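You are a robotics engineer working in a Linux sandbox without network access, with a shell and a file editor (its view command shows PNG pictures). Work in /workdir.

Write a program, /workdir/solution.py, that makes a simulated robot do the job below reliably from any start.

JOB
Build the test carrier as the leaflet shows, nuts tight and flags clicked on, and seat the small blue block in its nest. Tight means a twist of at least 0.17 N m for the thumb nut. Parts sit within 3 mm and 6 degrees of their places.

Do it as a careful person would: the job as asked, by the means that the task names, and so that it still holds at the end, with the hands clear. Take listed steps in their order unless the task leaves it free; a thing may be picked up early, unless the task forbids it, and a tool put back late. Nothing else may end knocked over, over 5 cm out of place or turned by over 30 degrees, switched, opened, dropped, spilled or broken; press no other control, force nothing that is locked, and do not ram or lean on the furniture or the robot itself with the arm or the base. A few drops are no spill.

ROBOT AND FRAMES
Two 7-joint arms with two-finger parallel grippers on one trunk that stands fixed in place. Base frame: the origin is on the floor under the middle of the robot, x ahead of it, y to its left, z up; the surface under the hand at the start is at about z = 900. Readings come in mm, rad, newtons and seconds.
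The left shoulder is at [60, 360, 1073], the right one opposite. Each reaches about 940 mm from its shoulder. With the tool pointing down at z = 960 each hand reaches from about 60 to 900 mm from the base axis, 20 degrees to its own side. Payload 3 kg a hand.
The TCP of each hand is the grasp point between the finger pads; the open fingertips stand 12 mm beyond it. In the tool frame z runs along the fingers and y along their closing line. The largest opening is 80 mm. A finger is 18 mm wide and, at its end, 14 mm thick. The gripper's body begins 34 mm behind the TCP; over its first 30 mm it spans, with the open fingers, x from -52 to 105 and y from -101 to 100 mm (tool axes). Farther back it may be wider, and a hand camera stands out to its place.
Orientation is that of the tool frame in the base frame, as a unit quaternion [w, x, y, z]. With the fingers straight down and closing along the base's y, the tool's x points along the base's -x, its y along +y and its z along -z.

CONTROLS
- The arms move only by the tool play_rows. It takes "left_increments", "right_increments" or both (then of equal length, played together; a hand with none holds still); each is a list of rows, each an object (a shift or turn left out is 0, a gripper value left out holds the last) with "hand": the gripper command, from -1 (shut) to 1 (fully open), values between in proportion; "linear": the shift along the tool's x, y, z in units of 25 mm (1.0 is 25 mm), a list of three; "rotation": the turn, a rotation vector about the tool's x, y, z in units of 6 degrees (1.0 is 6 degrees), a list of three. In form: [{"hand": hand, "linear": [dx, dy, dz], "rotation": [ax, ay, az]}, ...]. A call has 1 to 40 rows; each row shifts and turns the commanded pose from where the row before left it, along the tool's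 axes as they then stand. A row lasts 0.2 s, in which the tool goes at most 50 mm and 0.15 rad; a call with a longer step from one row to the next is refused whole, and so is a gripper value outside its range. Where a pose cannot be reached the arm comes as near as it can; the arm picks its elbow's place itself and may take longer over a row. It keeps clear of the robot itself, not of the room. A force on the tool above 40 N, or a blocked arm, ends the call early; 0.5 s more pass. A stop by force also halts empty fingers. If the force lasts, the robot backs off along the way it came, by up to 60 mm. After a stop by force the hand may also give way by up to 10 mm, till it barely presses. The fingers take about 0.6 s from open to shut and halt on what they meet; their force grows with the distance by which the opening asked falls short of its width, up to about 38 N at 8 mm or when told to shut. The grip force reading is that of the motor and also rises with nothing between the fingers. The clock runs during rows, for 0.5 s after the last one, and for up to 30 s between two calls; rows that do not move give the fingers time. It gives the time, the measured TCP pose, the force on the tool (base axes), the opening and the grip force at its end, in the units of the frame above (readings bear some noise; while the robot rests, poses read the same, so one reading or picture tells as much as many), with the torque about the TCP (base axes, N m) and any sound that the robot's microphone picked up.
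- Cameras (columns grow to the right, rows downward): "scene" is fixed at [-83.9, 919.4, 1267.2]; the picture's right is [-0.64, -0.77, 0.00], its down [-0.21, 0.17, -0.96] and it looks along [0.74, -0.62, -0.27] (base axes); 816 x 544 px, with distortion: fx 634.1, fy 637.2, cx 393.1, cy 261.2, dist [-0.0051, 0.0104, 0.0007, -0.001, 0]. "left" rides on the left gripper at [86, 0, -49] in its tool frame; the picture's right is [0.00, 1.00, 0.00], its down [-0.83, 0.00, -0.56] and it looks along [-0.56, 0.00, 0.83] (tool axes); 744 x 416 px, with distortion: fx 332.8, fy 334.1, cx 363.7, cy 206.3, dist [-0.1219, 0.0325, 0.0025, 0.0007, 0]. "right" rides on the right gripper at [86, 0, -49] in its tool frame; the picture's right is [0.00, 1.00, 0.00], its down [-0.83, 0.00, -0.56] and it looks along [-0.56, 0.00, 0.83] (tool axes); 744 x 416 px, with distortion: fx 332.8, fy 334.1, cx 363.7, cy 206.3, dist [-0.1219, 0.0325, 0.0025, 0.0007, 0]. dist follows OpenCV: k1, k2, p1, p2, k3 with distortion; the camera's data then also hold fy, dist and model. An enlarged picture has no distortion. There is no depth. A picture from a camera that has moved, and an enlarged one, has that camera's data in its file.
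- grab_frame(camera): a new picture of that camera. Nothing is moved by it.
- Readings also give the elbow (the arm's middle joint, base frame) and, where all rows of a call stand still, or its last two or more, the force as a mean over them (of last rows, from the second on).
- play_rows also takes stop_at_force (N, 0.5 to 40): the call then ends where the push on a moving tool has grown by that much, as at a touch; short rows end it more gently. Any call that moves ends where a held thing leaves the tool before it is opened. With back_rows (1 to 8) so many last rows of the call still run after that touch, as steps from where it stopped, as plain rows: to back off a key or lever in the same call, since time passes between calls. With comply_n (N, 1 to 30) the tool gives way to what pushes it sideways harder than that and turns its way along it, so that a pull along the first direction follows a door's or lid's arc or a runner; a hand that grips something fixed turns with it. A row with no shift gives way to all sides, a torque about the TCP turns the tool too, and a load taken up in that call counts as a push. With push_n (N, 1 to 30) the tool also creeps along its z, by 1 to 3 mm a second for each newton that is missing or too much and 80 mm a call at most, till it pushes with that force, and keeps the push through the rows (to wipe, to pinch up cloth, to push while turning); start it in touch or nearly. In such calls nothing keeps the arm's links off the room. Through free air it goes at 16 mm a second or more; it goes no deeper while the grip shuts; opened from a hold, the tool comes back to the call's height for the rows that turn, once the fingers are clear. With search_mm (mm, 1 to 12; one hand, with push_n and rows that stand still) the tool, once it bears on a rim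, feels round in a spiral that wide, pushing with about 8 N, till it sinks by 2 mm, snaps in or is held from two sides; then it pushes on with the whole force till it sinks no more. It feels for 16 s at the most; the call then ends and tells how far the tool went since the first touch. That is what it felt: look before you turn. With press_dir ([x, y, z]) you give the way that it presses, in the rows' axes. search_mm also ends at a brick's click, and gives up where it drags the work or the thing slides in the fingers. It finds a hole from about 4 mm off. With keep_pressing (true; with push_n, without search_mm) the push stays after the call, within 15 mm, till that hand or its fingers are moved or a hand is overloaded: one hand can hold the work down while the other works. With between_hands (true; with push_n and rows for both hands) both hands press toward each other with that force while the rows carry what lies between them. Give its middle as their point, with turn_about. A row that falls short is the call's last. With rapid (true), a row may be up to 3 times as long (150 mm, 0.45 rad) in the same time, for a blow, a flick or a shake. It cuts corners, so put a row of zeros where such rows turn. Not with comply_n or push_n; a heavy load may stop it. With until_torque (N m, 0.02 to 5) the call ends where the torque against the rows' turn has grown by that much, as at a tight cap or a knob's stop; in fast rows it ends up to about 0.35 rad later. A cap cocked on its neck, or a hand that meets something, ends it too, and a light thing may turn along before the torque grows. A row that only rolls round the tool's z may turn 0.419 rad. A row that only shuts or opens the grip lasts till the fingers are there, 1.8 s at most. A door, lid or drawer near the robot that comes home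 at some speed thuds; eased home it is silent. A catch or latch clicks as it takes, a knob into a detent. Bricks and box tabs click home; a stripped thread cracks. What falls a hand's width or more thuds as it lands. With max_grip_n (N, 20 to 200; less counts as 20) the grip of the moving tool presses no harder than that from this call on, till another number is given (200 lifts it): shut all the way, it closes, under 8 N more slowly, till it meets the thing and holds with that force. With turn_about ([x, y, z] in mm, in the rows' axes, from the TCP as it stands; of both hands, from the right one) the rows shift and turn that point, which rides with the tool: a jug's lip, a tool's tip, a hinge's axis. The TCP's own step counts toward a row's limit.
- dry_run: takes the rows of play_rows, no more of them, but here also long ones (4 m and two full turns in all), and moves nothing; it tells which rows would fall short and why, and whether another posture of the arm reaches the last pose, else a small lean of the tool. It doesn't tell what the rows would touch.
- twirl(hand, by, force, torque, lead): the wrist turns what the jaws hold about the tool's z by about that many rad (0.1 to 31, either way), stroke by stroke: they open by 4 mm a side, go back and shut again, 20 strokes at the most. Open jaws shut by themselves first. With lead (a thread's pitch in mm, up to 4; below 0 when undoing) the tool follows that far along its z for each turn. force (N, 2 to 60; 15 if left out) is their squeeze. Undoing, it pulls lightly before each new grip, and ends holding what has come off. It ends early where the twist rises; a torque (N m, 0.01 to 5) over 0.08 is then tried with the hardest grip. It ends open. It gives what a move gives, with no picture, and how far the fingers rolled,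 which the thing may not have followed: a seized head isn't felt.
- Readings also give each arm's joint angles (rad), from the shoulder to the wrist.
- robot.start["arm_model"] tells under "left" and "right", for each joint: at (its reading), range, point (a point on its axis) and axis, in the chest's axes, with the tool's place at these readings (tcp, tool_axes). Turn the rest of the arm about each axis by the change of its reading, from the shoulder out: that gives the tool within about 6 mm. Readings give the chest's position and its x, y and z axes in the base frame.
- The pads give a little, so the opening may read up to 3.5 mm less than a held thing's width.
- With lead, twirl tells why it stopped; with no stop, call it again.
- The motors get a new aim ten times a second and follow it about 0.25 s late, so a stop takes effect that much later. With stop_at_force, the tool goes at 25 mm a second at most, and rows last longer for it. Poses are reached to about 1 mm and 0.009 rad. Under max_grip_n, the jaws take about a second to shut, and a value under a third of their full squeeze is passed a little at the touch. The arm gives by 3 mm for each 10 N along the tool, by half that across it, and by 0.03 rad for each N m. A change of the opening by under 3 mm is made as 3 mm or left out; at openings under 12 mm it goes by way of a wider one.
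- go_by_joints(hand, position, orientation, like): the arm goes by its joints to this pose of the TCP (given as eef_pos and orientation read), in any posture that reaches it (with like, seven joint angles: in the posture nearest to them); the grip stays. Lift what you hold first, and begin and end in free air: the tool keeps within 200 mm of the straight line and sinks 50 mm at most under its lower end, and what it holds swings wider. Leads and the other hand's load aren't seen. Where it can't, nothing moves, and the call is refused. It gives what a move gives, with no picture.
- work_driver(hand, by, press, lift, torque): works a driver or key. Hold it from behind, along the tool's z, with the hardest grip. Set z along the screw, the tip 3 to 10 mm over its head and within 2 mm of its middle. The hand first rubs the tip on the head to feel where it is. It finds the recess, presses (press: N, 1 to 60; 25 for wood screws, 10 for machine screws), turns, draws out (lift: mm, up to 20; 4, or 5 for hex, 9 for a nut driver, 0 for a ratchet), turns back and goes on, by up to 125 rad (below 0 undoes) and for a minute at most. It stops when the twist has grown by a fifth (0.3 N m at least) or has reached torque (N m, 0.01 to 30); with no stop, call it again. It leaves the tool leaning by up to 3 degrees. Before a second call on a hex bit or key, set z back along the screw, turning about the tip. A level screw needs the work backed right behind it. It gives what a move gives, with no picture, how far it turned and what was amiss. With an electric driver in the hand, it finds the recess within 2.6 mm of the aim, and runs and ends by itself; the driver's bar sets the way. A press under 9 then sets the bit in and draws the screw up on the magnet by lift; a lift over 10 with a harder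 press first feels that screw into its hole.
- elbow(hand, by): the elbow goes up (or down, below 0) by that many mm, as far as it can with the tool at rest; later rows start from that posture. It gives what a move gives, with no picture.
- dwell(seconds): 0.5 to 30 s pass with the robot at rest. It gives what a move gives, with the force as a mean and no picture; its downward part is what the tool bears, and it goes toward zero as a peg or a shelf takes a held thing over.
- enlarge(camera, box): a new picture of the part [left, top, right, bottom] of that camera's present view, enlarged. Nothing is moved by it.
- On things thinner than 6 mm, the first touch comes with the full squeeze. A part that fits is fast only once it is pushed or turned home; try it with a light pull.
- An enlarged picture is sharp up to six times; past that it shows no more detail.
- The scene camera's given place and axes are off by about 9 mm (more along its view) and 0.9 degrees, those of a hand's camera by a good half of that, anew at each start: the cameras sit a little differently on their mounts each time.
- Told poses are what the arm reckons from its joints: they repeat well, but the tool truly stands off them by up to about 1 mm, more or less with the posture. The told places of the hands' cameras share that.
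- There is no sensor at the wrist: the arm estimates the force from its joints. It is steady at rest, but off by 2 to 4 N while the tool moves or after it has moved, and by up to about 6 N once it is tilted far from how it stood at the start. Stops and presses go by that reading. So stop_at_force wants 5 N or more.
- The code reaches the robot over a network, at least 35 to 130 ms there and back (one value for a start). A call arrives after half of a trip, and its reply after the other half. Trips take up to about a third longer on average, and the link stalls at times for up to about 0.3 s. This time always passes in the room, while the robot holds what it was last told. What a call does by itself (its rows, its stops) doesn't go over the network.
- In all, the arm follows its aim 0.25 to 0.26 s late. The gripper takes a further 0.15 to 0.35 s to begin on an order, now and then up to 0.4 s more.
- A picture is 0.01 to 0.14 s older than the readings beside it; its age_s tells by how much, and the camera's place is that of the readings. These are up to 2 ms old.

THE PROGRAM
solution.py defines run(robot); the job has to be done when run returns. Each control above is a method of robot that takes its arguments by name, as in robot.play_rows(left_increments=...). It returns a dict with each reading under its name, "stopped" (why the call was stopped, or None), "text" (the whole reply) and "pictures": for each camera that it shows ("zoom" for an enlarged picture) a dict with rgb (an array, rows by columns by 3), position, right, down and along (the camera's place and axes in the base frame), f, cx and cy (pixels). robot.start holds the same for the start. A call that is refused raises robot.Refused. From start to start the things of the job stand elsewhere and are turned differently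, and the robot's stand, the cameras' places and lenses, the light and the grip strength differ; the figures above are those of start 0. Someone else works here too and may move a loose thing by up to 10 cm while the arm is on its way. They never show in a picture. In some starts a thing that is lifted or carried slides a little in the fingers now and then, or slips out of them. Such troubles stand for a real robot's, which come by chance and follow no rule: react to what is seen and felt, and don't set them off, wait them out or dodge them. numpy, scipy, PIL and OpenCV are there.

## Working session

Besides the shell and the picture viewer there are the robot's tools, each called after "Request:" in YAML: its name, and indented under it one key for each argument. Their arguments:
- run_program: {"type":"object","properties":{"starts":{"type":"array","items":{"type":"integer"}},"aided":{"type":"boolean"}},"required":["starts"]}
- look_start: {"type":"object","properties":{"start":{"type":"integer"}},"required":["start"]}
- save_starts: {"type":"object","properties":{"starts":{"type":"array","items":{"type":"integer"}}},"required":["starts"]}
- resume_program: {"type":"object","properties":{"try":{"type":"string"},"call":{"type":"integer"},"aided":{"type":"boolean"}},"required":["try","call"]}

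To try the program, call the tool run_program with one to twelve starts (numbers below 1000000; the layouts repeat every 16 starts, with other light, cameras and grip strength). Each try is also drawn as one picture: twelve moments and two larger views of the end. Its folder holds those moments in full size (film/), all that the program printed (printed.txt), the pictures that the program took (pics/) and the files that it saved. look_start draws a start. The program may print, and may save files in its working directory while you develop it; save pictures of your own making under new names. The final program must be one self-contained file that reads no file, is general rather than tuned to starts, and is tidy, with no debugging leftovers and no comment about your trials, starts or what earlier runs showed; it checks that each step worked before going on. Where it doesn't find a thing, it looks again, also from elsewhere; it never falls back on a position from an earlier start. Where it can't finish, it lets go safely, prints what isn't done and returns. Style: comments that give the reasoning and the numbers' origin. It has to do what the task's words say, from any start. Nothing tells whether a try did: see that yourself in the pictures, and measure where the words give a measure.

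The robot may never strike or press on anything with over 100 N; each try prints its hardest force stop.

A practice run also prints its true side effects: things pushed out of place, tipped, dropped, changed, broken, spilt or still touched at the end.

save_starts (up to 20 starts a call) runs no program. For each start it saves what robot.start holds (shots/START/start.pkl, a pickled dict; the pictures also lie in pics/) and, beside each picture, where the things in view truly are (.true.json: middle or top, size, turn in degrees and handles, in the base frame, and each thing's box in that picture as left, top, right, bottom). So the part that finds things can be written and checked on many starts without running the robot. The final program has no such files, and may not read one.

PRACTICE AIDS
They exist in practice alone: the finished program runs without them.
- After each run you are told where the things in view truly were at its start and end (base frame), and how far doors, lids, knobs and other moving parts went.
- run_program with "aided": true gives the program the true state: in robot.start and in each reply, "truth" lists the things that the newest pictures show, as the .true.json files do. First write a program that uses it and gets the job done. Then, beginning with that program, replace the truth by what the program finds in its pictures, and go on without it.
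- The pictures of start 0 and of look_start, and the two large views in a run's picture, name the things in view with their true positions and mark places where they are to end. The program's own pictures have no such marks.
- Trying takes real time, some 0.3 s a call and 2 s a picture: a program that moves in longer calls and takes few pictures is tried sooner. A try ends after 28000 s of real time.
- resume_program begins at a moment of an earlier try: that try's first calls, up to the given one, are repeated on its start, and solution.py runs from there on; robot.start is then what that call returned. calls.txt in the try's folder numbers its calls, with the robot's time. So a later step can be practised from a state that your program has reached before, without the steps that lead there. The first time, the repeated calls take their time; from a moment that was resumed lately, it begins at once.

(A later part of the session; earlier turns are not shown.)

```bash
cd /workdir; cat src/30_vision*
```

```text
# -------------------------------------------------------------------------------------- seeing

CAMERA_ELEVATION = 33   # of a hand's camera over the fingertips, with the fingers straight down


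def nominal_mount():
    """A hand camera's pose in the tool frame as the robot's description gives it."""
    mount = shift(86, 0, -49)
    mount[:3, :3] = unit(np.array([[0, 1, 0], [-0.83, 0, -0.56], [-0.56, 0, 0.83]])).T
    return mount


class View:
    """An undistorted picture from a hand camera, with the tool's pose when it was taken."""

    def __init__(self, picture, tool, camera, opening):
        self.tool, self.camera = tool, camera
        self.fingers = Thing(fingers(round(opening, 1)), tool)
        self.lens = np.array([[picture['f'], 0, picture['cx']], [0, picture['f'], picture['cy']], [0, 0, 1]])
        self.image = cv2.GaussianBlur(picture['rgb'].astype(np.float32), (0, 0), 0.8) + 12   # never black

    @property
    def pose(self):
        return self.tool @ self.camera.local

    def project(self, points):
        """Pixels and depths of points of the base frame."""
        local = apply(inverse(self.pose), points) @ self.lens.T
        return local[:, :2] / np.maximum(local[:, 2:], 1e-3), local[:, 2]

    def rays(self, pixels):
        return np.c_[pixels, np.ones(len(pixels))] @ np.linalg.inv(self.lens).T @ self.pose[:3, :3].T

    def hidden(self, points, things, grow):
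        hidden = np.zeros(len(points), bool)
        for thing in things:
            back = inverse(thing.pose)
            hidden |= thing.shape.hides(apply(back, points), apply(back, self.pose[:3, 3]), grow)
        return hidden

    def visible_edges(self, thing, others):
        """Places, directions and kinds of those edge points of a thing that this picture shows."""
        pose = thing.pose
        edges = thing.shape.seen_from(apply(inverse(pose), self.pose[:3, 3]))
        points, along = apply(pose, edges[:, :3]), edges[:, 3:6] @ pose[:3, :3].T
        pixels, depth = self.project(points)
        shown = (depth > 20) & (pixels > 4).all(1) & (pixels < np.array(self.image.shape[1::-1]) - 5).all(1)
        shown &= np.linalg.norm(np.cross(unit(points - self.pose[:3, 3]), along), axis=1) > 0.15   # not end-on
        lifted = points + 2 * unit(self.pose[:3, 3] - points)   # clear of what the thing stands on
        shown &= ~self.hidden(lifted, [t for t in (self.fingers, *others) if t is not thing], 0.7)
        return points[shown], along[shown], edges[shown, 6]

    def sample(self, pixels):
        pixels = pixels.astype(np.float32)
        return cv2.remap(self.image, pixels[..., 0], pixels[..., 1], cv2.INTER_LINEAR,
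                         borderMode=cv2.BORDER_REPLICATE)

    def trace(self, points, along, kinds, reach):
        """Looks across each expected edge point, up to reach mm either way, for the real edge.
        Gives the normal of the plane through the eye and that edge, the size of a pixel there,
        and whether there is an edge at all."""
        pixels, depth = self.project(points)
        ahead = unit(self.project(points + 0.1 * along)[0] - pixels)
        across = np.c_[ahead[:, 1], -ahead[:, 0]]
        size = depth / self.lens[0, 0]
        span = max(2.5, reach / np.median(size))
        offsets = np.arange(-int(span) - 4, int(span) + 4.1, 0.5)
        spots = pixels[:, None] + across[:, None] * offsets[:, None]
        profile = np.mean([self.sample(spots + k * ahead[:, None]) for k in range(-2, 3)], 0)
        profile /= profile.mean((1, 2), keepdims=True)   # contrast counts, not the light's strength
        step = np.linalg.norm(np.gradient(profile, 0.5, axis=1), axis=2) / np.sqrt(3)
        width = max(1.5, 0.8 / np.median(size))
        ridge = gaussian_filter1d(profile.mean(2), width, axis=1, order=2) * 2 * width
        response = np.where((kinds == DARK_LINE)[:, None], ridge, step)
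        peaks = (response == maximum_filter(response, (1, 3))) & (np.abs(offsets) <= span)
        # The root lets a faint edge where it is expected win over a bold one farther off.
        best = (np.sqrt(np.maximum(response, 0)) * np.exp(-(offsets / span) ** 2) * peaks).argmax(1)
        best, rows = np.clip(best, 1, len(offsets) - 2), np.arange(len(points))
        before, peak, after = (response[rows, best + k] for k in (-1, 0, 1))
        found = offsets[best] + 0.25 * (before - after) / np.minimum(before - 2 * peak + after, -1e-9)
        is_edge = peaks[rows, best] & (peak > 0.012)   # about three times the pictures' grain
        return unit(np.cross(self.rays(pixels + found[:, None] * across), along)), size, is_edge


def fit(sightings, freedom, reaches, others=()):
    """Moves things and cameras till the things' edges lie on those in the pictures.

    sightings: pairs of a view and a thing in it. freedom: for each thing or camera that may move,
    how far it may be off along and about its own x, y and z. reaches: how far edges are looked
    for, in one round after another. Gives the share of the edge points that match in the end."""
    loose = list(freedom)
    spread = np.concatenate([np.r_[freedom[t][:3], np.radians(freedom[t][3:])] for t in loose]) + 1e-6
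    moved = np.zeros(len(spread))
    for reach in (*reaches, reaches[-1]):
        misses, slopes, sizes, expected = [], [], [], 0
        for view, thing in sightings:
            points, along, kinds = view.visible_edges(thing, others)
            if len(points) < 6:
                continue
            expected += len(points)
            normals, size, is_edge = view.trace(points, along, kinds, reach)
            points, normals = points[is_edge], normals[is_edge]
            slope = np.zeros((len(points), len(loose), 6))
            for mover, pose, sign in [(t, t.pose, 1) for t in thing.carriers()] + [(view.camera, view.pose, -1)]:
                if mover in freedom:
                    own = normals @ pose[:3, :3]
                    slope[:, loose.index(mover)] = sign * np.c_[own, np.cross(apply(inverse(pose), points), own)]
            misses.append(((points - view.pose[:3, 3]) * normals).sum(1))
            slopes.append(slope.reshape(len(points), len(spread)))
            sizes.append(size[is_edge])
        if expected < 12:
            return 0.0
        miss, slope = np.concatenate(misses), np.vstack(slopes)
        noise = np.hypot(0.15, 0.35 * np.concatenate(sizes))   # the shape's own error and the picture's
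        step = np.zeros(len(spread))
        for tolerance in (reach, reach / 2, reach / 4, reach / 8):
            weight = 1 / (1 + ((miss + slope @ step) / np.maximum(1.5 * noise, tolerance)) ** 2) ** 2
            weight /= 4 * noise ** 2   # neighbouring points err alike: about four count as one
            step = -np.linalg.solve((slope.T * weight) @ slope + np.diag(spread ** -2),
                                    (slope.T * weight) @ miss + moved / spread ** 2)
        moved += step
        for mover, change in zip(loose, step.reshape(-1, 6)):
            mover.local = mover.local @ twist(change)
    return np.sum(np.abs(miss + slope @ step) < 2.5 * noise) / expected


def settle(thing, views, others, reach=4.0):
    """Slides a thing that rests on something level into the place where the views show it."""
    frame, height = Thing(None, shift(*thing.pose[:3, 3])), thing.pose[2, 3]
    thing.put(thing.pose, frame)
    freedom = {frame: (reach, reach, 0.5, 0, 0, 4)}   # the camera's height is a little uncertain too
    match = fit([(view, thing) for view in views], freedom, (reach, reach * 0.6, reach * 0.35), others)
    thing.put(raised(thing.pose, height - thing.pose[2, 3]))
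    return match


def lean(thing, views, others, level_match):
    """Tilts a thing, if the views clearly show that it leans on something. Gives the match."""
    level, middle = thing.pose, shift(*thing.middle())
    results = [(level_match + 0.1, level_match, level)]
    for tilt in [np.eye(4)] + [turn(axis, 15 * s) for axis in 'xy' for s in SIDES]:
        frame = Thing(None, middle)
        thing.put(middle @ tilt @ inverse(middle) @ level, frame)
        match = fit([(view, thing) for view in views], {frame: (3, 3, 3, 10, 10, 4)}, (4, 2.5, 1.5, 1), others)
        if thing.pose[:3, 2] @ level[:3, 2] < np.cos(np.radians(4)) and thing.can_rest(others):
            results.append((match, match, thing.pose))
    _, match, pose = max(results, key=lambda result: result[0])
    if not thing.shape.period and abs(pose[2, 2]) < 0.99:   # a round thing keeps its y level
        pose = pose @ turn('z', heading(-pose[2]))
    thing.put(pose)
    return match


def find_fingers(views):
    """Corrects a camera's place on its mount by where it sees the hand's own fingers."""
    view = views[0]
    brightest = cv2.GaussianBlur(np.max([v.image.mean(2) for v in views], 0), (0, 0), 1.5)
    edges = view.fingers.shape.edges
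    mount = view.camera.local
    inward = 1.2 * unit(np.cross(edges[:, :3] - mount[:3, 3], edges[:, 3:6]))
    errors = np.stack(np.meshgrid(*[np.arange(-15, 15.1, 1.25)] * 3), -1).reshape(-1, 1, 3)   # 3 sigma of the mount
    shades = []
    for side in SIDES:
        local = (apply(inverse(mount), edges[:, :3] + side * inward) - errors) @ view.lens.T
        pixels = (local[..., :2] / local[..., 2:]).astype(np.float32)
        shades.append(np.log(cv2.remap(brightest, pixels[..., 0], pixels[..., 1], cv2.INTER_LINEAR,
                                       borderMode=cv2.BORDER_REPLICATE)))
    view.camera.local = mount @ shift(*errors[np.clip(shades[1] - shades[0], -0.5, 0.5).mean(1).argmax(), 0])
    return fit([(v, v.fingers) for v in views], {view.camera: (3, 3, 3, 0.3, 0.3, 0.3)}, (2, 1, 0.6))


class Overhead:
    """Several views laid over one another as seen from straight above. For a chosen height, what
    lies at that height falls on the same spot in all of them, and everything else is smeared."""
    CELL = 2   # mm

    def __init__(self, views, x, y, others):
        self.views, self.others, self.layers = views, others, {}
        self.corner = np.array([x[0], y[0]])
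        self.size = int((x[1] - x[0]) / self.CELL), int((y[1] - y[0]) / self.CELL)
        self.cells = np.stack(np.meshgrid(*map(np.arange, self.size)), -1) * self.CELL + self.corner
        self.sources = [self.source(view) for view in views]

    def source(self, view):
        """The picture's logarithm, balanced to the pale counter, and where it shows the counter."""
        height, width = view.image.shape[:2]
        pixels = np.stack(np.meshgrid(np.arange(2, width, 4), np.arange(2, height, 4)), -1)
        rays, eye = view.rays(pixels.reshape(-1, 2)), view.pose[:3, 3]
        floor = eye + rays * (COUNTER + 10 - eye[2]) / np.minimum(rays[:, 2:], -1e-3)
        free = ~view.hidden(floor, [view.fingers], 3) & ~view.hidden(floor, self.others, 1)
        free = cv2.resize(free.reshape(pixels.shape[:2]).astype(np.float32), (width, height))
        image = np.log(view.image)
        flat = image[::4, ::4].reshape(-1, 3)
        return image - np.median(flat[flat.sum(1) > np.median(flat.sum(1))], 0), free

    def layer(self, z):
        """At height z: the edges (their doubled direction as a complex number, so that light on
        dark counts like dark on light), the mean colour, and how many views show each cell."""
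        if z not in self.layers:
            edges, colour, count = 0, 0, 0
            fine = (self.size[0] * self.CELL, self.size[1] * self.CELL)
            first = self.corner - (self.CELL - 1) / 2
            for view, (image, free) in zip(self.views, self.sources):
                plane = view.lens @ (inverse(view.pose) @ shift(*first, z))[:3, [0, 1, 3]]
                flags = cv2.INTER_LINEAR | cv2.WARP_INVERSE_MAP
                flat = cv2.warpPerspective(image, plane, fine, flags=flags, borderMode=cv2.BORDER_REPLICATE)
                shown = self.coarse(cv2.warpPerspective(free, plane, fine, flags=flags)) > 0.99
                dx, dy = (cv2.Sobel(flat, -1, *order, scale=1 / 8) for order in ((1, 0), (0, 1)))
                xx, yy, xy = (self.coarse(product).mean(2) for product in (dx * dx, dy * dy, dx * dy))
                # A step of 1.5 % per mm counts half: less is grain or a soft shadow.
                edges = edges + shown * (yy - xx - 2j * xy) / (xx + yy + 0.015 ** 2)
                colour = colour + shown[..., None] * self.coarse(flat)
                count = count + shown
            self.layers[z] = edges / np.maximum(count, 1), colour / np.maximum(count, 1)[..., None], count
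        return self.layers[z]

    def coarse(self, image):
        return cv2.resize(image, self.size, interpolation=cv2.INTER_AREA)

    def gather(self, image, points, weights):
        """For each cell, the weighted sum of the image at these offsets from it."""
        reach = int(np.abs(points).max() / self.CELL) + 2
        kernel = np.zeros((2 * reach + 1,) * 2, np.float32)
        column, row = (points / self.CELL + reach).T
        for up, right in itertools.product((0, 1), repeat=2):
            share = np.abs(1 - up - row % 1) * np.abs(1 - right - column % 1)
            np.add.at(kernel, (row.astype(int) + up, column.astype(int) + right), weights * share)
        return cv2.filter2D(image.astype(np.float32), -1, kernel, borderType=cv2.BORDER_CONSTANT)

    def edge_score(self, shape, stance):
        """How well the shape's edges, as seen from above, match at each cell: up to 1."""
        edges = shape.seen_from(apply(inverse(stance), (0.1, 0.1, 1e5)))
        points, along = apply(stance, edges[:, :3]), edges[:, 3:6] @ stance[:3, :3].T
        flat = np.abs(along[:, 2]) < 0.6
        points, doubled = points[flat], np.exp(2j * np.radians(heading(along[flat].T)))
        heights, score = self.CELL * np.round(points[:, 2] / self.CELL), 0
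        for z in np.unique(heights):
            field, here = self.layer(z)[0], heights == z
            score = score + self.gather(field.real, points[here, :2], doubled[here].real)
            score = score + self.gather(field.imag, points[here, :2], doubled[here].imag)
        return score / len(points)

    def paint_score(self, shape, stance):
        """How much more of the shape's colour there is in its place than round about: up to 1."""
        points = apply(stance, shape.points)
        red, green, blue = np.moveaxis(self.layer(self.CELL * np.round(points[:, 2].mean() / self.CELL))[1], -1, 0)
        paint = np.clip(PAINTS[shape.paint](red - green, green - blue, (red + green + blue) / 3), 0, 1)
        inner = points[:, :2] * 0.7
        outer = points[:, :2] + unit(points[:, :2]) * (8 + shape.height / 2)
        outer = outer[shape.solids[0].distance(apply(inverse(stance), np.c_[outer, points[:, 2]])) > 6]
        return self.gather(paint, inner, 1 / len(inner)) - self.gather(paint, outer, 1 / len(outer))

    def candidates(self, shape, stance, yaws=None):
        """Poses of a shape that stands like stance, the likeliest first, each with its score."""
        if yaws is None:   # steps that move the shape's far points by less than two cells
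            period = shape.period or (360 if abs(stance[2, 2]) < 0.99 else 1)
            yaws = np.arange(0, period, min(15, 200 / shape.radius))
        best, best_yaw = np.full(self.size[::-1], -9.0), np.zeros(self.size[::-1])
        for yaw in yaws:
            turned = turn('z', yaw) @ stance
            score = self.edge_score(shape, turned)
            if shape.paint:
                score = (score + self.paint_score(shape, turned)) / 2
            best_yaw[score > best] = yaw
            best = np.maximum(best, score)
        rows, columns = np.nonzero((best == maximum_filter(best, 9)) & (best > 0.25))
        order = np.argsort(-best[rows, columns])
        for cell in zip(rows[order], columns[order]):
            yield shift(*self.cells[cell]) @ turn('z', best_yaw[cell]) @ stance, best[cell]

    def bare_spots(self, things):
        """Places on the counter, 30 mm apart, each with its distance from the counter's edge, the
        drip trays and all else that is not plain and pale. Among these things there is only counter."""
        edges, colour, count = self.layer(COUNTER)
        bare = np.uint8((np.abs(colour).max(2) < 0.3) & (np.abs(edges) < 0.35) & (count > 0))
        places = np.int32([(thing.pose[:2, 3] - self.corner) / self.CELL for thing in things])
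        cv2.fillConvexPoly(bare, cv2.convexHull(places), 1)
        distance = distance_transform_edt(np.pad(bare, 1))[1:-1, 1:-1] * self.CELL
        return np.dstack([self.cells, distance])[::15, ::15].reshape(-1, 3)

    def find(self, shape, count, known, stances=None, may_lean=False, yaws=None, least=1.15):
        """Up to count things of this shape besides the known ones. Each is judged by its score
        and the share of its edges that match; real parts get 1.3 to 1.8 in all."""
        def is_possible(guess):
            return guess[0].can_rest(known) if may_lean else not any(map(guess[0].overlaps, known))

        def ranked(entries):
            return sorted(entries, key=lambda entry: -entry[0] - entry[1])

        found, things = [], []
        for stance in stances or [shift(z=COUNTER)]:
            guesses = ((Thing(shape, pose), score) for pose, score in self.candidates(shape, stance, yaws))
            for thing, score in itertools.islice(filter(is_possible, guesses), count + 2):
                found.append((score, settle(thing, self.views, known, max(4.0, shape.radius / 30)), thing))
        if may_lean:
            found = [(score, lean(thing, self.views, known, match), thing) for score, match, thing in ranked(found)[:6]]
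        for score, match, thing in ranked(found):
            if score + match >= least and not any(map(thing.overlaps, things + known)):
                things.append(thing)
        return things[:count]


# How surely a colour is a part's, from the logarithms of red over green, green over blue and the
# brightness, all against the counter's. The limits lie midway between the parts' colours.
PAINTS = {
    'orange': lambda rg, gb, light: np.minimum((rg - 0.25) / 0.15, (gb - 0.2) / 0.2),
    'brass': lambda rg, gb, light: np.minimum((0.4 - rg) / 0.1, (gb - 0.2) / 0.25),
    'blue': lambda rg, gb, light: (-rg - 0.35) / 0.25,
    'black': lambda rg, gb, light: np.minimum((-light - 0.4) / 0.4, (0.45 - np.hypot(rg, gb)) / 0.2),
}
```

```bash
cd /workdir; cat src/40_arm* src/50_plan*
```

```text
# ---------------------------------------------------------------------------------------- arms

DOWN = turn('y', 180)   # the tool with its fingers straight down and its camera towards -x
FULL_FRAME = [0, 0, 744, 416]

# What stands out from the fingers, in the tool frame, measured in pictures of the hand.
HAND = [box((-19, 19), (-102, 102), (-64, -34)), box((-24, 24), (-102, 102), (-100, -64)),   # body
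        box((-53, -24), (-17, 17), (-85, -47)),     # plug
        box((73, 111), (-16, 16), (-86, -48)),      # camera
        box((24, 80), (-10, 10), (-100, -68)),      # its stalk
        box((-24, 24), (-100, 92), (-165, -100)),   # lead and guide handle
        cylinder(45, (-260, -100))]                 # last link
# The links' lengths follow from the arm model's joint points.
UPPER_ARM, FOREARM, WRIST_ASIDE, WRIST_BEHIND = 326.6, 392.8, 88.0, 207.0
LINK_RADIUS, BULGE = 55.0, 75.0   # the forearm bulges to its left at the wrist
LONGEST_STRETCH = UPPER_ARM + FOREARM - 4   # just short of the straight arm
SCANT = -2.0    # the least room that will do: it leaves the hand 2 mm
PLENTY = 22.0   # more room than this makes no difference


class Cloud:
    """Points all over some things, to measure room against. For work around one place, low
    points far from it are left out: no part of the arm comes down there."""

    def __init__(self, things, place=None):
        points = np.vstack([np.zeros((0, 3))] + [thing.points() for thing in things])
        if place is not None:
            points = points[4 * (points[:, 2] - COUNTER) > np.hypot(*(points[:, :2] - place[:2, 3]).T) - 125]
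        self.points = points[np.argsort(points[:, 2])].T.astype(np.float32, order='C')

    def above(self, z):
        return self.points[:, np.searchsorted(self.points[2], np.float32(z - PLENTY)):]

    def gap(self, solids, pose):
        """How near the solids of something at this pose come to a point or to the counter."""
        lowest, back = min(solid.lowest(pose) for solid in solids), inverse(pose).astype(np.float32)
        least = min(PLENTY, lowest - COUNTER)
        points = back[:3, :3] @ self.above(lowest) + back[:3, 3:]
        bounds = np.array([solid.bounds for solid in solids], np.float32) + np.float32([[[-PLENTY]], [[PLENTY]]])
        points = points[:, ((points > bounds[:, 0].min(0)) & (points < bounds[:, 1].max(0))).all(0)]
        for solid, (low, high) in zip(solids, bounds):
            near = points[:, ((points > low) & (points < high)).all(0)]
            if near.size:
                least = min(least, solid.distance(near.T).min())
        return least

    def link_gap(self, start, end):
        """The same for a link of the arm between two points."""
        points = self.above(min(start[2], end[2]) - LINK_RADIUS) - np.float32(start)[:, None]
        link = np.float32(end - start)
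        aside = points - link[:, None] * np.clip(link @ points / (link @ link), 0, 1)
        return np.sqrt((aside * aside).sum(0).min(initial=1e6)) - LINK_RADIUS


class Arm(Thing):
    """One arm with its gripper and camera. As a thing it is the tool frame, which carries parts."""

    def __init__(self, robot, side, readings):
        self.robot, self.side, self.readings, self.on = robot, side, readings, None
        self.camera = Thing(None, nominal_mount())
        self.aim = self.pose   # rows start from the pose last asked for, not from the one reached
        self.has_heard_snap = False
        model = robot.start['arm_model'][side]
        self.shoulder = np.add(readings['chest position'], model['point'][0])
        self.outward = np.sign(self.shoulder[1])
        self.waiting = shift(340, 520 * self.outward, 1250) @ DOWN   # out of the other arm's way
        # The last joint turns with the tool's yaw against the arm's own heading.
        limits = np.degrees(model['range'][6]) * np.sign(model['axis'][6][2])
        self.middle_roll, self.most_roll = limits.mean(), np.ptp(limits) / 2 - 14

    @property
    def local(self):
        w, *xyz = self.readings[self.side + '_orientation']
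        pose = shift(*self.readings[self.side + '_eef_pos'])
        pose[:3, :3] = Rotation.from_quat([*xyz, w]).as_matrix()
        return pose

    @property
    def opening(self):
        return self.readings[self.side + '_width']

    @property
    def is_squeezing(self):
        return self.readings[self.side + '_finger_force'] > 3   # open fingers read 0.1 N

    # Poses are blended as place, roll, tilt and lean, so that the last joint stays in its range.

    def numbers(self, pose):
        axes = pose @ DOWN
        roll = wrap(heading(axes[:, 0]) - heading(pose[:3, 3] - self.shoulder) - self.middle_roll)
        return np.array([*pose[:3, 3], roll, np.degrees(np.arcsin(-axes[2, 0])), heading(axes[2, 2:0:-1])])

    def pose_of(self, numbers):
        yaw = numbers[3] + heading(numbers[:3] - self.shoulder) + self.middle_roll
        return shift(*numbers[:3]) @ turn('z', yaw) @ turn('y', numbers[4]) @ turn('x', numbers[5]) @ DOWN

    def between(self, start, end, step, angle):
        """The poses after start up to end, at most a step and an angle apart."""
        first = self.numbers(start)
        way = self.numbers(end) - first
        # The hand swings with the arm, and fastest where it passes nearest to the shoulder.
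        headings = heading((first[:3] + np.linspace(0, 1, 17)[:, None] * way[:3] - self.shoulder).T)
        swing = np.abs(16 * wrap(np.diff(headings)) + way[3]).max()
        count = int(max(np.linalg.norm(way[:3]) / step, np.hypot(swing + abs(way[5]), way[4]) / angle)) + 1
        return [self.pose_of(first + way * k / count) for k in range(1, count + 1)]

    def joints(self, tool):
        """Where the last joint and the wrist are for this tool pose."""
        axis = tool[:3, 2]
        last = tool[:3, 3] - WRIST_BEHIND * axis
        back = self.shoulder - last
        return last, last + WRIST_ASIDE * unit(back - (back @ axis) * axis)

    def stretch(self, tool):
        return np.linalg.norm(self.joints(tool)[1] - self.shoulder)

    def reserve(self, tool):
        """How far within the arm's reach a pose is; below 0 it is out of reach. More than 340 mm
        over the middle, the hand would meet the other arm where that one waits."""
        stretch = self.stretch(tool)
        return min(LONGEST_STRETCH - stretch, stretch - 290, tool[1, 3] * self.outward + 340,
                   self.most_roll - abs(self.numbers(tool)[3]))

    def links(self, tool):
        """The ends of the wrist's and the forearm's links for this tool pose, with the elbow up."""
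        last, wrist = self.joints(tool)
        stretch, ahead = self.stretch(tool), unit(wrist - self.shoulder)
        along = (stretch ** 2 + UPPER_ARM ** 2 - FOREARM ** 2) / (2 * stretch)
        aside = np.sqrt(max(0.0, UPPER_ARM ** 2 - along ** 2))
        elbow = self.shoulder + along * ahead + aside * unit((0, 0, 1) - ahead[2] * ahead)
        bulge = wrist + BULGE * unit(np.cross(ahead, tool[:3, 2]))
        return (last, wrist), (wrist, elbow), (bulge, (wrist + elbow) / 2)

    def room(self, tools, opening, cloud, hopeless=SCANT):
        """The least room that the arm has at any of these poses, beyond what the errors of seeing
        and moving need. The fingers' place is known best and they have to work close to things,
        so their millimetres count threefold. Once it is less than hopeless, no more is measured."""
        def rooms():
            yield from map(self.reserve, tools)
            for tool in tools:
                yield cloud.gap(HAND, tool) - 4
                yield 3 * (cloud.gap(fingers(round(opening)).solids, tool) - 1)
                yield min(cloud.link_gap(*ends) for ends in self.links(tool)) - 6

        least = PLENTY
        for room in rooms():
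            least = min(least, room)
            if least < hopeless:
                break
        return least

    def call(self, control, **arguments):
        try:
            reply = getattr(self.robot, control)(**arguments)
        except self.robot.Refused as refusal:
            raise Trouble(f'the robot has refused a call ({refusal})') from refusal
        self.readings.update(reply)
        self.has_heard_snap |= 'snap' in reply['text']
        if reply['stopped'] or control == 'twirl':
            self.aim = self.pose
        if 'left the tool' in (reply['stopped'] or ''):
            raise Slip(f'a part has slipped out of the {self.side} hand')
        return reply

    def play(self, rows, **options):
        """Plays rows, in as many calls as they need, and gives the last reply."""
        for first in range(0, len(rows), 40):
            reply = self.call('play_rows', **{self.side + '_increments': rows[first:first + 40]}, **options)
            if reply['stopped']:
                break
        return reply

    def follow(self, poses, opening=None, stop_at=None):
        """Goes through the poses, one to a row. With stop_at it ends at a push of so many
        newtons; without, it has to get there."""
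        rows = []
        for before, after in zip([self.aim] + poses, poses):
            step = inverse(before) @ after
            rows.append({'linear': list(step[:3, 3] / 25),
                         'rotation': list(Rotation.from_matrix(step[:3, :3]).as_rotvec(degrees=True) / 6)})
        if opening is not None:
            rows[0]['hand'] = opening / 40 - 1
        # The arm lags: two still rows let it come to rest.
        reply = self.play(rows, stop_at_force=stop_at) if stop_at else self.play(rows + [{}, {}])
        if stop_at and reply['stopped']:   # the robot's aim is then the point of the way that the tool has reached
            nearest = min(poses, key=lambda pose: np.linalg.norm((pose - self.pose)[:3, 3]))
            self.aim = raised(nearest, self.pose[2, 3] - nearest[2, 3])
            return reply
        miss = np.linalg.norm((self.pose - poses[-1])[:3, 3])
        if reply['stopped'] or miss > 8:
            self.aim = self.pose
            raise Trouble(f"the {self.side} hand stopped {miss:.0f} mm short ({reply['stopped']})")
        self.aim = poses[-1]
        return reply

    def move(self, *goals, speed=200, **how):
        """Goes straight from goal to goal, at speed mm/s."""
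        poses = [self.aim]
        for goal in goals:
            poses += self.between(poses[-1], goal, speed / 5, 7)
        return self.follow(poses[1:], **how)

    def glide(self, *goals, **how):
        """A move from free air. It counts from where the tool is, which takes out the arm's error."""
        self.aim = self.pose
        return self.move(*goals, **how)

    def roll(self, angle, lead=0.0):
        """Turns the tool about its z, and follows a thread of this pitch."""
        count = int(abs(angle) / 23) + 1   # a row may roll by 24 degrees
        return self.follow([self.aim @ turn('z', angle * k / count) @ shift(z=lead * angle / 360 * k / count)
                            for k in range(1, count + 1)])

    def grip(self, opening):
        return self.play([{'hand': opening / 40 - 1}])

    def look(self):
        """A picture from the hand's camera. An enlarged one comes without distortion."""
        picture = self.call('enlarge', camera=self.side, box=FULL_FRAME)['pictures']['zoom']
        return View(picture, self.pose, self.camera, self.opening)


# ------------------------------------------------------------------------------------ planning

CARRY = COUNTER + 100      # a carried part's underside: over the bar's cups and the carrier's nuts
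OVER_ALL = COUNTER + 340   # a hand this high clears the leaflet and the bottles
GRASP_PLAY, RELEASE_PLAY = 15, 9   # the fingers open this much wider than the part
AMPLE = 7.0                # room that leaves nothing to wish for
RELAY = 40.0               # the cost of setting a part down to grasp it anew
FLAT_VIEW = -12            # with the tool tilted lower, a part and its seat are seen ever flatter
# How far the tool can tilt close to the counter, till the camera or the plug would touch it.
TILT_RANGES = (-32, 55), (-24, 50), (-16, 45)


class Grip(NamedTuple):
    """How a part is held: the pads close on its width at height over its underside, with the
    line that lies depth beyond the TCP, at one of the offsets along the part's x. At a pinch
    they may grip spare mm higher, and askew by skew degrees, which turns the part as they close."""
    width: float
    height: float
    depth: float
    spare: float
    offsets: tuple = (0,)
    skew: float = 8


# Parts are held as deep as the fingertips may go when the part is home, so that they can slide a
# little without falling. The puck is held by its nest, off the middle so that the fingers miss its pins.
GRIPS = {
    BRACKET: Grip(28, 2.5, 5.5, 4.5, (0, 22, -22, 44, -44), 12),
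    SPACER: Grip(18, 10.5, 6, 5),
    PUCK: Grip(54.6, 17.5, 5.5, 4, (17, -17)),
    WASHER: Grip(18, 1.5, 5, 4),
    NUT: Grip(25, 20.5, 5.5, 4),
    FLAG: Grip(15, 18.5, 5, 6),
    BLOCK: Grip(45, 39.5, 5, 4, (0, 13, -13), 28),
}


class Seat(NamedTuple):
    """Where a part goes: a pose on its base. It meets its stud, pin or nest at mouth mm over that
    pose, and may be let go at any of the heights in slides, to slide the rest of the way."""
    shape: Shape
    base: Thing
    local: np.ndarray
    mouth: float
    slides: tuple = (0,)

    @property
    def pose(self):
        return self.base.pose @ self.local

    def claim(self, part):
        """Takes a part that has been found in this seat as being there. Only a nut can be lower."""
        off = inverse(self.pose) @ part.pose
        yaw = heading(off[:, 0])
        skew = wrap(yaw, self.shape.period) if self.shape.period else 0
        if part.is_upright() and np.hypot(*off[:2, 3]) < 3 and off[2, 3] < 2.5 and abs(skew) < 6:
            sunk = min(0.0, off[2, 3]) * (self.shape is NUT)
            part.put(self.pose @ shift(z=sunk) @ turn('z', yaw - skew), self.base)


def tilt_of(held):
    """How far the tool has to tilt for a part that it holds at this pose to stand upright."""
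    return heading((-held[2, 2], held[0, 2]))


def effort(arm, tool):
    """What speaks against a pose: a nearly straight arm feels badly, and a long roll takes time."""
    roll = abs(arm.numbers(tool)[3] - arm.numbers(arm.pose)[3])
    return 0.2 * max(0.0, arm.stretch(tool) - 675) + 0.01 * roll


def squeeze(room):
    """What speaks against a pose with so little room."""
    return 2.5 * max(0.0, AMPLE - room) + 10 * max(0.0, -room)


def cheapest(options, *further_costs):
    """Of options (cost, choice), the choice whose cost plus further costs is least, with that sum.
    The further costs are dear to work out, so choices that cannot win are passed over."""
    best, least = None, np.inf
    for total, choice in sorted(options, key=lambda option: option[0]):
        for further_cost in further_costs:
            if total < least:
                total += further_cost(choice)
        if total < least:
            best, least = choice, total
    return best, least


def plan_placing(arm, held, seat, cloud):
    """For a part that sits in the hand at pose held: by how much to turn it about its seat's axis
    and how far over the seat to let go (None if there is no way), and what that costs."""
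    aiming = 0.6 * max(0.0, FLAT_VIEW - tilt_of(held)) ** 2 if seat.mouth else 0.0
    if aiming > 2 * RELAY:
        return None, np.inf
    width, rise = GRIPS[seat.shape].width, CARRY - seat.pose[2, 3]
    tools = {yaw: seat.pose @ turn('z', yaw) @ inverse(held) for yaw in range(0, 360, seat.shape.period or 15)}

    def tightness(choice):
        way = [raised(tools[choice[0]], z) for z in (choice[1], (choice[1] + rise) / 2, rise)]
        room = arm.room(way, width + RELEASE_PLAY, cloud)
        if room > SCANT:
            room = min(room, arm.room(way[:1], width - 1, cloud))
        return squeeze(room) if room > SCANT else np.inf

    costs = {yaw: aiming + effort(arm, raised(tool, rise)) for yaw, tool in tools.items()}
    return cheapest([(costs[yaw] + 0.4 * (slide - seat.slides[0]), (yaw, slide))
                     for yaw in tools for slide in seat.slides], tightness)


def is_alike_all_round(part):
    return not part.shape.period and abs(part.pose[2, 2]) > 0.7


class Grasp:
    """A way to take a part. Its bends say how it departs from the plain grasp from straight above:
    offset along the part, skew, tilt about the closing line, lean across it, a shallower hold,
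    a wider opening, and a step aside on the way up, as from under the leaflet."""
    COSTS = np.array([0.25, 0.8, 0.35, 1.2, 1.5, 0.3, 0.3])   # for each mm or degree of a bend
    STRIDES = np.array([8, 6, 8, 5, 2, 4, 25])                # telling changes of the bends

    def __init__(self, arm, part, yaw, bends):
        grip = GRIPS[part.shape]
        most = np.array([max(4, *grip.offsets), grip.skew, 60, 14, grip.spare, 80 - GRASP_PLAY - grip.width, 60])
        least = np.array([*-most[:4], 0, -8, -most[6]])
        self.arm, self.part, self.yaw, self.bends = arm, part, yaw, np.clip(bends, least, most)
        offset, skew, tilt, lean, shallow, wider, self.aside = self.bends
        self.opening = grip.width + GRASP_PLAY + wider
        line = part.pose @ turn('z', yaw) @ shift(offset, 0, grip.height + shallow)
        line = line @ turn('y', heading(line[2, 2::-2]))   # from above, also if the part lies on its side
        tool = line @ turn('z', skew) @ turn('y', tilt) @ turn('x', lean) @ DOWN @ shift(z=-grip.depth)
        # A thin part that lies on the counter itself is taken with the very tips.
        tips = min(pad.lowest(tool) for pad in fingers(round(self.opening)).solids)
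        self.tool = raised(tool, max(0.0, COUNTER + 1.2 - tips))
        self.needs_tips = part.points()[:, 2].max() < COUNTER + 7
        # The way up: first straight, till the fingertips are clear of the part's place.
        step = self.aside * unit(self.tool[:2, 1])
        rise = max(60, CARRY - min(solid.lowest(part.pose) for solid in part.shape.solids))
        stops = [(0, 0), (0, 16)] + [(0.5, 26), (1, 36)] * bool(self.aside)
        self.lifts = [shift(*(share * step), z) for share, z in stops + [(1, 55), (1, rise)]]
        self.way = [lift @ self.tool for lift in self.lifts]
        self.price = np.abs(self.bends) @ self.COSTS + effort(arm, self.way[-1])
        if is_alike_all_round(part):   # then a skew is only another yaw
            self.price -= abs(skew) * self.COSTS[1]
        self.room, self.cost = -np.inf, np.inf

    def weigh(self, everything, others, hopeless=-15.0):
        """Works out the room and the cost among all things, and all others than the part."""
        self.room = self.arm.room(self.way, self.opening, everything, hopeless)
        if self.room >= hopeless:
            self.room = min(self.room, self.arm.room(self.way[:1], GRIPS[self.part.shape].width, others, hopeless))
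            for lift in self.lifts[2:4] if self.aside else ():
                self.room = min(self.room, others.gap(self.part.shape.solids, lift @ self.part.pose) - 3)
        self.cost = self.price + squeeze(self.room)
        return self

    def improved(self, clouds, tries, chance):
        """The best grasp that so many small changes at random lead to."""
        best = self
        for _ in range(tries):
            change = chance.normal(size=7) * self.STRIDES * (chance.random(7) < 0.4) * chance.uniform(0.1, 1)
            bends = np.where(chance.random(7) < 0.1, 0, best.bends + change)   # some bends prove needless
            other, hopeless = Grasp(self.arm, self.part, self.yaw, bends), min(best.room, AMPLE) - 4
            if other.price < best.cost and other.weigh(*clouds, hopeless).cost < best.cost and other.room >= hopeless:
                best = other
        return best


def clouds_for(part, things):
    return Cloud(things, part.pose), Cloud([thing for thing in things if thing is not part], part.pose)


def plan_grasp(arms, part, seat, things, failed=(), thorough=True):
    """The best grasp of a part (None if there is no room for any), and its cost. If it may be, it
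    is one that takes the part straight to its seat, or else one that can set it down upright.
    Grasps like those that have failed are shunned."""
    grip, clouds, onward_costs = GRIPS[part.shape], clouds_for(part, things), {}
    at_seat = seat and Cloud([thing for thing in things if thing is not part], seat.pose)

    def onward(grasp):
        if grasp.room <= SCANT:
            return np.inf
        kind = grasp.arm, grasp.yaw * (not is_alike_all_round(part)), *grasp.bends[:5].round()
        if kind not in onward_costs:
            held = inverse(grasp.tool) @ part.pose
            relay = RELAY + 2 * abs(tilt_of(held) - np.clip(tilt_of(held), *TILT_RANGES[0]))
            direct = plan_placing(grasp.arm, held, seat, at_seat)[1] if seat and part.pose[2, 2] > 0.7 else np.inf
            onward_costs[kind] = min(direct, relay)
        return onward_costs[kind]

    def handicap(grasp):   # changing arms takes time
        alike = [other.arm is grasp.arm and np.abs(other.tool - grasp.tool)[:3, :3].max() < 0.4 for other in failed]
        return 4 * (grasp.arm is not arms[0]) + 20 * sum(alike)

    def seeds(lean, wider):
        yaws = range(0, 360, 15 if is_alike_all_round(part) else part.shape.period or 180)
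        return [Grasp(arm, part, yaw, (offset, 0, tilt, lean, shallow, wider, 0))
                for arm, yaw, offset, shallow in itertools.product(arms, yaws, grip.offsets, (0, grip.spare - 1))
                for tilt in (0, 12, -12, 24, -24, 36, 45, 55)]

    pool = seeds(0, 0)
    best, cost = cheapest([(grasp.price + handicap(grasp), grasp) for grasp in pool],
                          lambda grasp: squeeze(grasp.weigh(*clouds).room), onward)
    if thorough and not (best and best.room > AMPLE - 2):
        # Where it is tight, many grasps are bent a little, and the more promising ones further.
        if not best:
            pool += [grasp.weigh(*clouds) for lean in (-10, 10) for grasp in seeds(lean, -7)]
        chance = np.random.default_rng(0)
        for count, tries in ((24, 20), (10, 40), (5, 80), (3, 150)):
            pool = sorted(pool, key=lambda grasp: grasp.cost + handicap(grasp))[:count]
            pool = [grasp.improved(clouds, tries, chance) for grasp in pool]
        best, cost = cheapest([(grasp.cost + handicap(grasp), grasp) for grasp in pool + [best] if grasp], onward)
    return best, cost


def ways_to_stand(part):
    """The ways to set down a part that is in a hand: by how many degrees it falls short of
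    standing upright, and the pose in the tool frame of the level spot under it and the fingers."""
    needed = tilt_of(part.local)
    for tilt in {np.clip(needed, *limits) for limits in TILT_RANGES}:
        tool = turn('y', tilt) @ DOWN
        points = apply(tool @ part.local, part.shape.points)
        foot = points[:, 2].min()
        drop = max(0.0, foot + 3 - min(pad.lowest(tool) for pad in fingers(0).solids))
        under = part.local if tilt == needed else inverse(tool) @ shift(*points[:, :2].mean(0), foot)
        yield abs(needed - tilt), under @ shift(z=-drop)


def plan_staging(arms, part, seat, others, bare_spots):
    """Where and how to set down a part that is in a hand, so that it can be grasped well from
    there: the tool's pose, and by how many degrees the part then falls short of standing upright."""
    arm, shape, cloud = part.on, part.shape, Cloud(others)
    gaps = KDTree(cloud.points[:2].T).query(bare_spots[:, :2])[0] - shape.radius
    ways, options = list(ways_to_stand(part)), []
    for number, ((x, y, bare), gap) in enumerate(zip(bare_spots, gaps)):
        spot = shift(x, y, COUNTER) @ turn('z', 37 * number)   # each spot is tried with another turn
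        if bare > shape.radius + 10 and gap > 12:
            cost = 0.3 * max(0, 70 - gap) + 0.2 * max(0, 50 - bare) + 0.02 * apart(spot, part.pose)
            options += [(cost + 2 * short, spot, short, held) for short, held in ways]

    def feasible():
        for cost, spot, short, held in sorted(options, key=lambda option: option[0]):
            placing, more = plan_placing(arm, held, Seat(shape, Thing(None, spot), np.eye(4), 0), cloud)
            if placing:
                yield cost + more, (spot, spot @ turn('z', placing[0]) @ inverse(held), short)

    def regrasp(choice):
        there = Thing(shape, choice[0])
        return min(plan_grasp(arms, there, seat, others + [there], thorough=False)[1], 10 * RELAY)

    best, _ = cheapest(itertools.islice(feasible(), 25), regrasp)
    if not best:
        raise Trouble(f'there is no room to set the {shape.name} down')
    return best[1:]


def plan_route(arm, goal, things):
    """Poses that lead to the goal clear of everything: straight if that will do, else higher up
    or by a place nearer the robot, where the hand does its turning. None if there is no way."""
    cloud = Cloud([thing for thing in things if thing.on is not arm])
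    loads = [thing for thing in things if thing.on is arm]
    start, opening = arm.pose, arm.opening if loads else 80

    def room(tool):
        gaps = [cloud.gap(load.shape.solids, tool @ load.local) for load in loads]
        return min([arm.room([tool], opening, cloud, -np.inf)] + gaps)

    first, last = arm.numbers(start), arm.numbers(goal)
    routes = [[goal]]
    for z in (max(first[2], last[2]), CARRY + 90, OVER_ALL):
        routes.append([raised(start, z - first[2]), raised(goal, z - last[2]), goal])
        for x, y in itertools.product((600, 480, 360), (-150, 0, 150, 300)):
            turning = [arm.pose_of(np.r_[x, y * arm.outward, z, ends[3:]]) for ends in (first, last)]
            routes += [turning + [goal], turning + [raised(goal, z - last[2]), goal],
                       [raised(start, z - first[2])] + turning + [goal]]
    routes.sort(key=lambda route: sum(np.linalg.norm((b - a)[:3, 3]) for a, b in zip([start] + route, route)))
    # Near its ends a route cannot have much more room than they have.
    ends = [(end[:3, 3], room(end) - 2) for end in (start, goal)]
    for wanted in (12, 4):
        for route in routes:
            poses = (pose for a, b in zip([start] + route, route) for pose in arm.between(a, b, 15, 8))
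            if all(room(pose) >= min(wanted, *(least + 0.05 * np.linalg.norm(pose[:3, 3] - place)
                                               for place, least in ends)) for pose in poses):
                return route
    return None


def plan_look(arm, point, height, things, avoid=()):
    """A tool pose at this height from which the camera looks at the point, as steeply as may be
    and not from the side of any of the poses to avoid; None if there is none."""
    options = []
    for yaw, tilt in itertools.product(range(0, 360, 15), (20, 10, 0, -10, -20)):
        tool = shift(z=height) @ turn('z', yaw) @ turn('y', tilt) @ DOWN
        eye = tool @ arm.camera.local
        spot = eye[:3, 3] + eye[:3, 2] * (point[2] - eye[2, 3]) / eye[2, 2]
        tool = shift(*(point - spot)) @ tool
        if all(tool[:3, 1] @ other[:3, 1] < 0.5 for other in avoid):
            options.append((0.2 * (20 - tilt) + effort(arm, tool), tool))
    cloud = Cloud(things)
    return cheapest(options, lambda tool: 0.0 if arm.room([tool], 80, cloud) > 12 else np.inf)[0]
```

```bash
cd /workdir; cat src/60_bench*
```

```text
# ----------------------------------------------------------------------- keeping track of things

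# What is looked for after the jig and the leaflet: shape, how many, and on what height it stands.
# Large things come first, so that their details are not taken for small parts.
OBSTACLES = ((CUP, 3), (MEASURE, 1))
PARTS = (BRACKET, 1, REST), (PUCK, 1, 0), (BLOCK, 1, 0), (NUT, 2, 0), (FLAG, 2, 0), (LOADED_RAIL, 1, 0), (SPACER, 2, 0)
WORK_AREA = (300, 1050), (-450, 550)
LOOKOUTS = ((450, 260, OVER_ALL, 12), (450, 100, OVER_ALL, 12), (620, 100, OVER_ALL - 20, 6),
            (620, 260, OVER_ALL - 20, 6))   # x, y to the arm's own side, z and tilt
# A thing matches with 0.7 to 1 if its pose is right, with about 0.5 if it is there but a little
# different, and with up to 0.3 if it is not there at all.
GOOD_MATCH, PRESENT = 0.62, 0.42


def around(pose, reach):
    return [(middle - reach, middle + reach) for middle in pose[:2, 3]]


class Bench:
    """What is known of the things on the counter, and the looking that keeps it up to date."""

    def __init__(self, robot):
        readings = dict(robot.start)
        self.arms = [Arm(robot, side, readings) for side in ('left', 'right')]   # the one at work first
        self.seen, self.lost, self.jig, self.bare_spots = [], [], None, None

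    @property
    def things(self):
        """The things whose places are known."""
        return [thing for thing in self.seen if not any(lost in thing.carriers() for lost in self.lost)]

    def others(self, part):
        return [thing for thing in self.things if thing is not part]

    def all(self, shape):
        return [thing for thing in self.seen if thing.shape is shape]

    def lose(self, thing):
        """Notes that a thing is not where it was thought to be."""
        thing.put(thing.pose)
        self.lost.append(thing)

    def load(self, arm):
        """The part in this hand, if any. If the fingers have shut on nothing, it is lost."""
        for part in self.things:
            if part.on is arm and arm.opening < 1.5:
                self.lose(part)
            if part.on is arm:
                return part
        return None

    def go(self, arm, goal, opening=80):
        """Takes a hand to the goal by a clear way. An empty one opens meanwhile."""
        opening = None if self.load(arm) else opening
        route = plan_route(arm, goal, self.things)
        if not route:
            raise Trouble(f'the {arm.side} hand has no clear way to {goal[:3, 3].round()}')
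        arm.glide(*route, opening=opening)

    def travel(self, arm, goal, opening=80):
        """The same, after the other hand has made room."""
        if arm is not self.arms[0]:
            self.go(self.arms[0], self.arms[0].waiting)
            self.arms.reverse()
        self.go(arm, goal, opening)

    def look_at(self, place, heights, arms, earlier=()):
        """A view of a place from another side than the earlier views, or None if none can be had."""
        for height, arm in itertools.product(heights, arms):
            tool = plan_look(arm, place[:3, 3], height, self.things, [view.tool for view in earlier])
            if tool is not None and plan_route(arm, tool, self.things):
                self.travel(arm, tool)
                return arm.look()
        return None

    def look_round(self, place, height=CARRY + 110):
        """Up to three views of a place from different sides; from high up till the leaflet is found."""
        views, heights = [], (height, OVER_ALL) if self.all(LEAFLET) else (OVER_ALL,)
        while len(views) < 3 and (view := self.look_at(place, heights, list(self.arms), views)):
            views.append(view)
        return views

    def overview(self, arm):
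        views = []
        for x, y, z, tilt in LOOKOUTS:
            self.travel(arm, shift(x, 10 + y * arm.outward, z) @ turn('y', tilt) @ DOWN)
            views.append(arm.look())
        find_fingers(views)
        return views

    def calibrate(self, views):
        """Fits the cameras' mounts so that all these views agree on the jig and on the fingers."""
        freedom = {view.camera: (3, 3, 3, 0.6, 0.6, 0.6) for view in views}
        freedom[self.jig] = (5, 5, 0.5, 0, 0, 3)
        return fit([(view, thing) for view in views for thing in (self.jig, view.fingers)], freedom, (4, 2.5, 1.5, 1))

    def recheck(self, views, place):
        """Brings the loose things round a place up to date. Gives those that the views do not show."""
        missing = []
        for thing in self.things:
            if thing.on is None and apart(thing.pose, place) < 130 + thing.shape.radius:
                before = thing.pose
                if settle(thing, views, self.things) < PRESENT:
                    thing.put(before)
                    missing.append(thing)
        return missing

    def refind(self, overhead, place):
        """Follows the things round a place that have been shifted too. Gives those it cannot find."""
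        missing = self.recheck(overhead.views, place)
        for thing in [thing for thing in missing if thing.shape not in (JIG, LEAFLET)]:
            levels = {COUNTER, round(thing.points()[:, 2].min())}
            near = [other for other in self.others(thing) if other not in missing or other.shape is thing.shape]
            for again in overhead.find(thing.shape, 1, near, thing.shape.stances(levels)):
                thing.put(again.pose)
                missing.remove(thing)
        return missing

    def search(self, shape, near, **how):
        """Looks for one more thing of this shape from several sides: round a place, there again
        from lower down, and then all over the counter."""
        grid = [shift(x, y) for x in (480, 720) for y in (-280, -40, 200, 440)]
        grid.sort(key=lambda place: apart(place, near))
        for place, height in [(near, 110), (near, 40)] + [(place, 110) for place in grid]:
            for _ in range(2):   # what shows far off the middle has to show again from close by
                place = shift(*place[:2, 3], COUNTER)
                if not (views := self.look_round(place, CARRY + height)):
                    break
                overhead = Overhead(views, *around(place, 110 + height + shape.radius), self.all(LEAFLET))
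                missing = self.refind(overhead, place)
                known = [thing for thing in self.things if thing not in missing or thing.shape is shape]
                if not (found := overhead.find(shape, 1, known, **how)):
                    break
                if apart(found[0].pose, place) < 70:
                    return found[0]
                place = found[0].pose
        raise Gone(f'the {shape.name} is nowhere to be seen')

    def gather(self, overhead, shape, count, **how):
        """Finds so many things of a shape: in the overhead picture, or else by looking again."""
        self.seen += overhead.find(shape, count, self.things, **how)
        while len(self.all(shape)) < count:
            self.seen.append(self.search(shape, shift(600, 100), **how))
        return self.all(shape)

    def survey(self):
        """Finds all things, and with the jig's pattern the true places of the hands' cameras."""
        left, right = self.arms
        for arm in self.arms:
            arm.move(raised(arm.pose, max(0.0, OVER_ALL - arm.pose[2, 3])))
        self.go(right, right.waiting)
        views = self.overview(left)
        self.jig, = self.gather(Overhead(views, *WORK_AREA, []), JIG, 1, least=0.9)
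        self.calibrate(views)
        views += self.overview(right)
        self.calibrate(views)
        self.gather(Overhead(views, (300, 1000), (-100, 900), []), LEAFLET, 1, yaws=np.arange(-110, -69, 1.5), least=0.9)
        for arm in right, left:   # only a close view tells a camera's turn from its shift
            view = self.look_at(raised(self.jig.pose, DECK), (CARRY + 20, CARRY + 70), [arm])
            if view:
                self.calibrate([view])
        settle(self.all(LEAFLET)[0], views, [], 8.0)
        overhead = Overhead(views, *WORK_AREA, self.all(LEAFLET))
        for shape, count in OBSTACLES:
            self.seen += overhead.find(shape, count, self.things)
        for shape, count, height in PARTS:
            first = self.gather(overhead, shape, count, stances=[shift(z=COUNTER + height)])[0]
            if shape is BRACKET:
                self.seen.append(Thing(REST_BAR, raised(first.pose, -REST)))
            if shape is LOADED_RAIL:
                first.shape = RAIL
                self.seen += [Thing(WASHER, first.pose @ shift(s * ON_RAIL, 0, REST)) for s in SIDES]
        self.bare_spots = overhead.bare_spots([thing for thing in self.things if thing.shape in GRIPS])

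    def relocate(self, part, heights=()):
        """Finds a part that has been moved or has fallen. It may rest in any of its stances, on the
        counter, on something near or at one of these heights, or it may lean on something."""
        levels = {COUNTER, *heights}
        for thing in self.things:
            can_bear = thing.on or thing.shape in (JIG, REST_BAR, RAIL, PUCK)
            if can_bear and apart(thing.pose, part.pose) < 110 + thing.shape.radius:
                levels |= {thing.pose[2, 3] + solid.bounds[1][2, 0] for solid in thing.shape.solids}
        stances = part.shape.stances({round(level) for level in levels})
        part.put(self.search(part.shape, part.pose, stances=stances, may_lean=True).pose)
        self.lost.remove(part)

    def relocate_jig(self):
        """Finds the jig after it has been moved, by the uppermost large thing of the carrier."""
        marker = max(self.jig_marks(), key=lambda thing: thing.pose[2, 3])
        found = self.search(marker.shape, marker.pose, stances=[shift(z=marker.pose[2, 3])], least=0.9)
        if found.pose[:3, 0] @ marker.pose[:3, 0] < 0:
            found.put(found.pose @ turn('z', 180))
        self.jig.put(found.pose @ inverse(marker.pose) @ self.jig.pose)
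        self.lost.remove(self.jig)

    def jig_marks(self):
        return [self.jig] + [thing for thing in self.seen if thing.on is self.jig and thing.shape in (BRACKET, PUCK)]

    def find_jig(self, views, doubtful=None):
        """Measures where the jig stands, by its belt and by the large parts on it, but for a
        doubtful one. Says whether it is still about where it was."""
        marks = [thing for thing in self.jig_marks() if thing is not doubtful]
        before = [thing.local for thing in marks]
        self.jig.put(raised(self.jig.pose, COUNTER - self.jig.pose[2, 3]))
        freedom = {thing: (0.3, 0.3, 0.2, 0, 0, 0.4) for thing in marks} | {self.jig: (3, 3, 0.6, 0, 0, 2)}
        if fit(list(itertools.product(views, marks)), freedom, (3, 2, 1), self.things) >= GOOD_MATCH:
            return True
        for thing, local in zip(marks, before):
            thing.local = local
        return False

    def check_jig(self, view):
        if not self.find_jig([view]):
            self.lose(self.jig)
            raise Trouble('the jig is not where it was')

    def find_hold(self, view, part, guesses=()):
        """Measures how a part sits in the fingers and gives the match. It may sit as it did, or as
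        one of the guesses says, or it may have slid down or swung between the pads. The less
        likely a way is, the better it has to match."""
        arm = part.on
        pinch = arm.pose @ shift(z=GRIPS[part.shape].depth)

        def attempt(start, doubt):
            hold = Thing(None, shift(*pinch[:3, 3]) @ turn('z', heading(pinch[:, 1]) - 90))
            part.put(start, hold)
            match = fit([(view, part)], {hold: (0.6, 0.25, 1.2, 4, 2, 1.5)}, (2.5, 1.5, 1, 0.6))
            part.put(part.pose, arm)
            # Seen edge-on, all of a flat part's edges would fall on any one line in the picture.
            is_edge_on = part.shape.height < 6 and abs(tilt_of(part.local) + CAMERA_ELEVATION) < 6
            return match - doubt - is_edge_on, match, part.pose

        def best(*results):
            return max(results, key=lambda result: result[0])

        result = best(attempt(part.pose, 0), *(attempt(arm.pose @ held, 0.02) for held in guesses))
        start, stride = result[2], min(10, 200 / part.shape.radius)   # degrees that move its ends by 3.5 mm
        for slide, swing in itertools.product(range(0, 13, 3), range(-4, 5)):
            if result[0] < 1 - (doubt := 0.06 + 0.03 * abs(swing)):
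                swung = pinch @ turn('y', swing * stride) @ inverse(pinch) @ start
                result = best(result, attempt(raised(swung, -slide), doubt))
        part.put(result[2], arm)
        return result[1]

    def check_hold(self, view, part, guesses=()):
        if not self.load(part.on):
            raise Slip(f'the {part.shape.name} has slipped out')
        if self.find_hold(view, part, guesses) < GOOD_MATCH:
            raise Trouble(f'the {part.shape.name} cannot be made out between the fingers')
```

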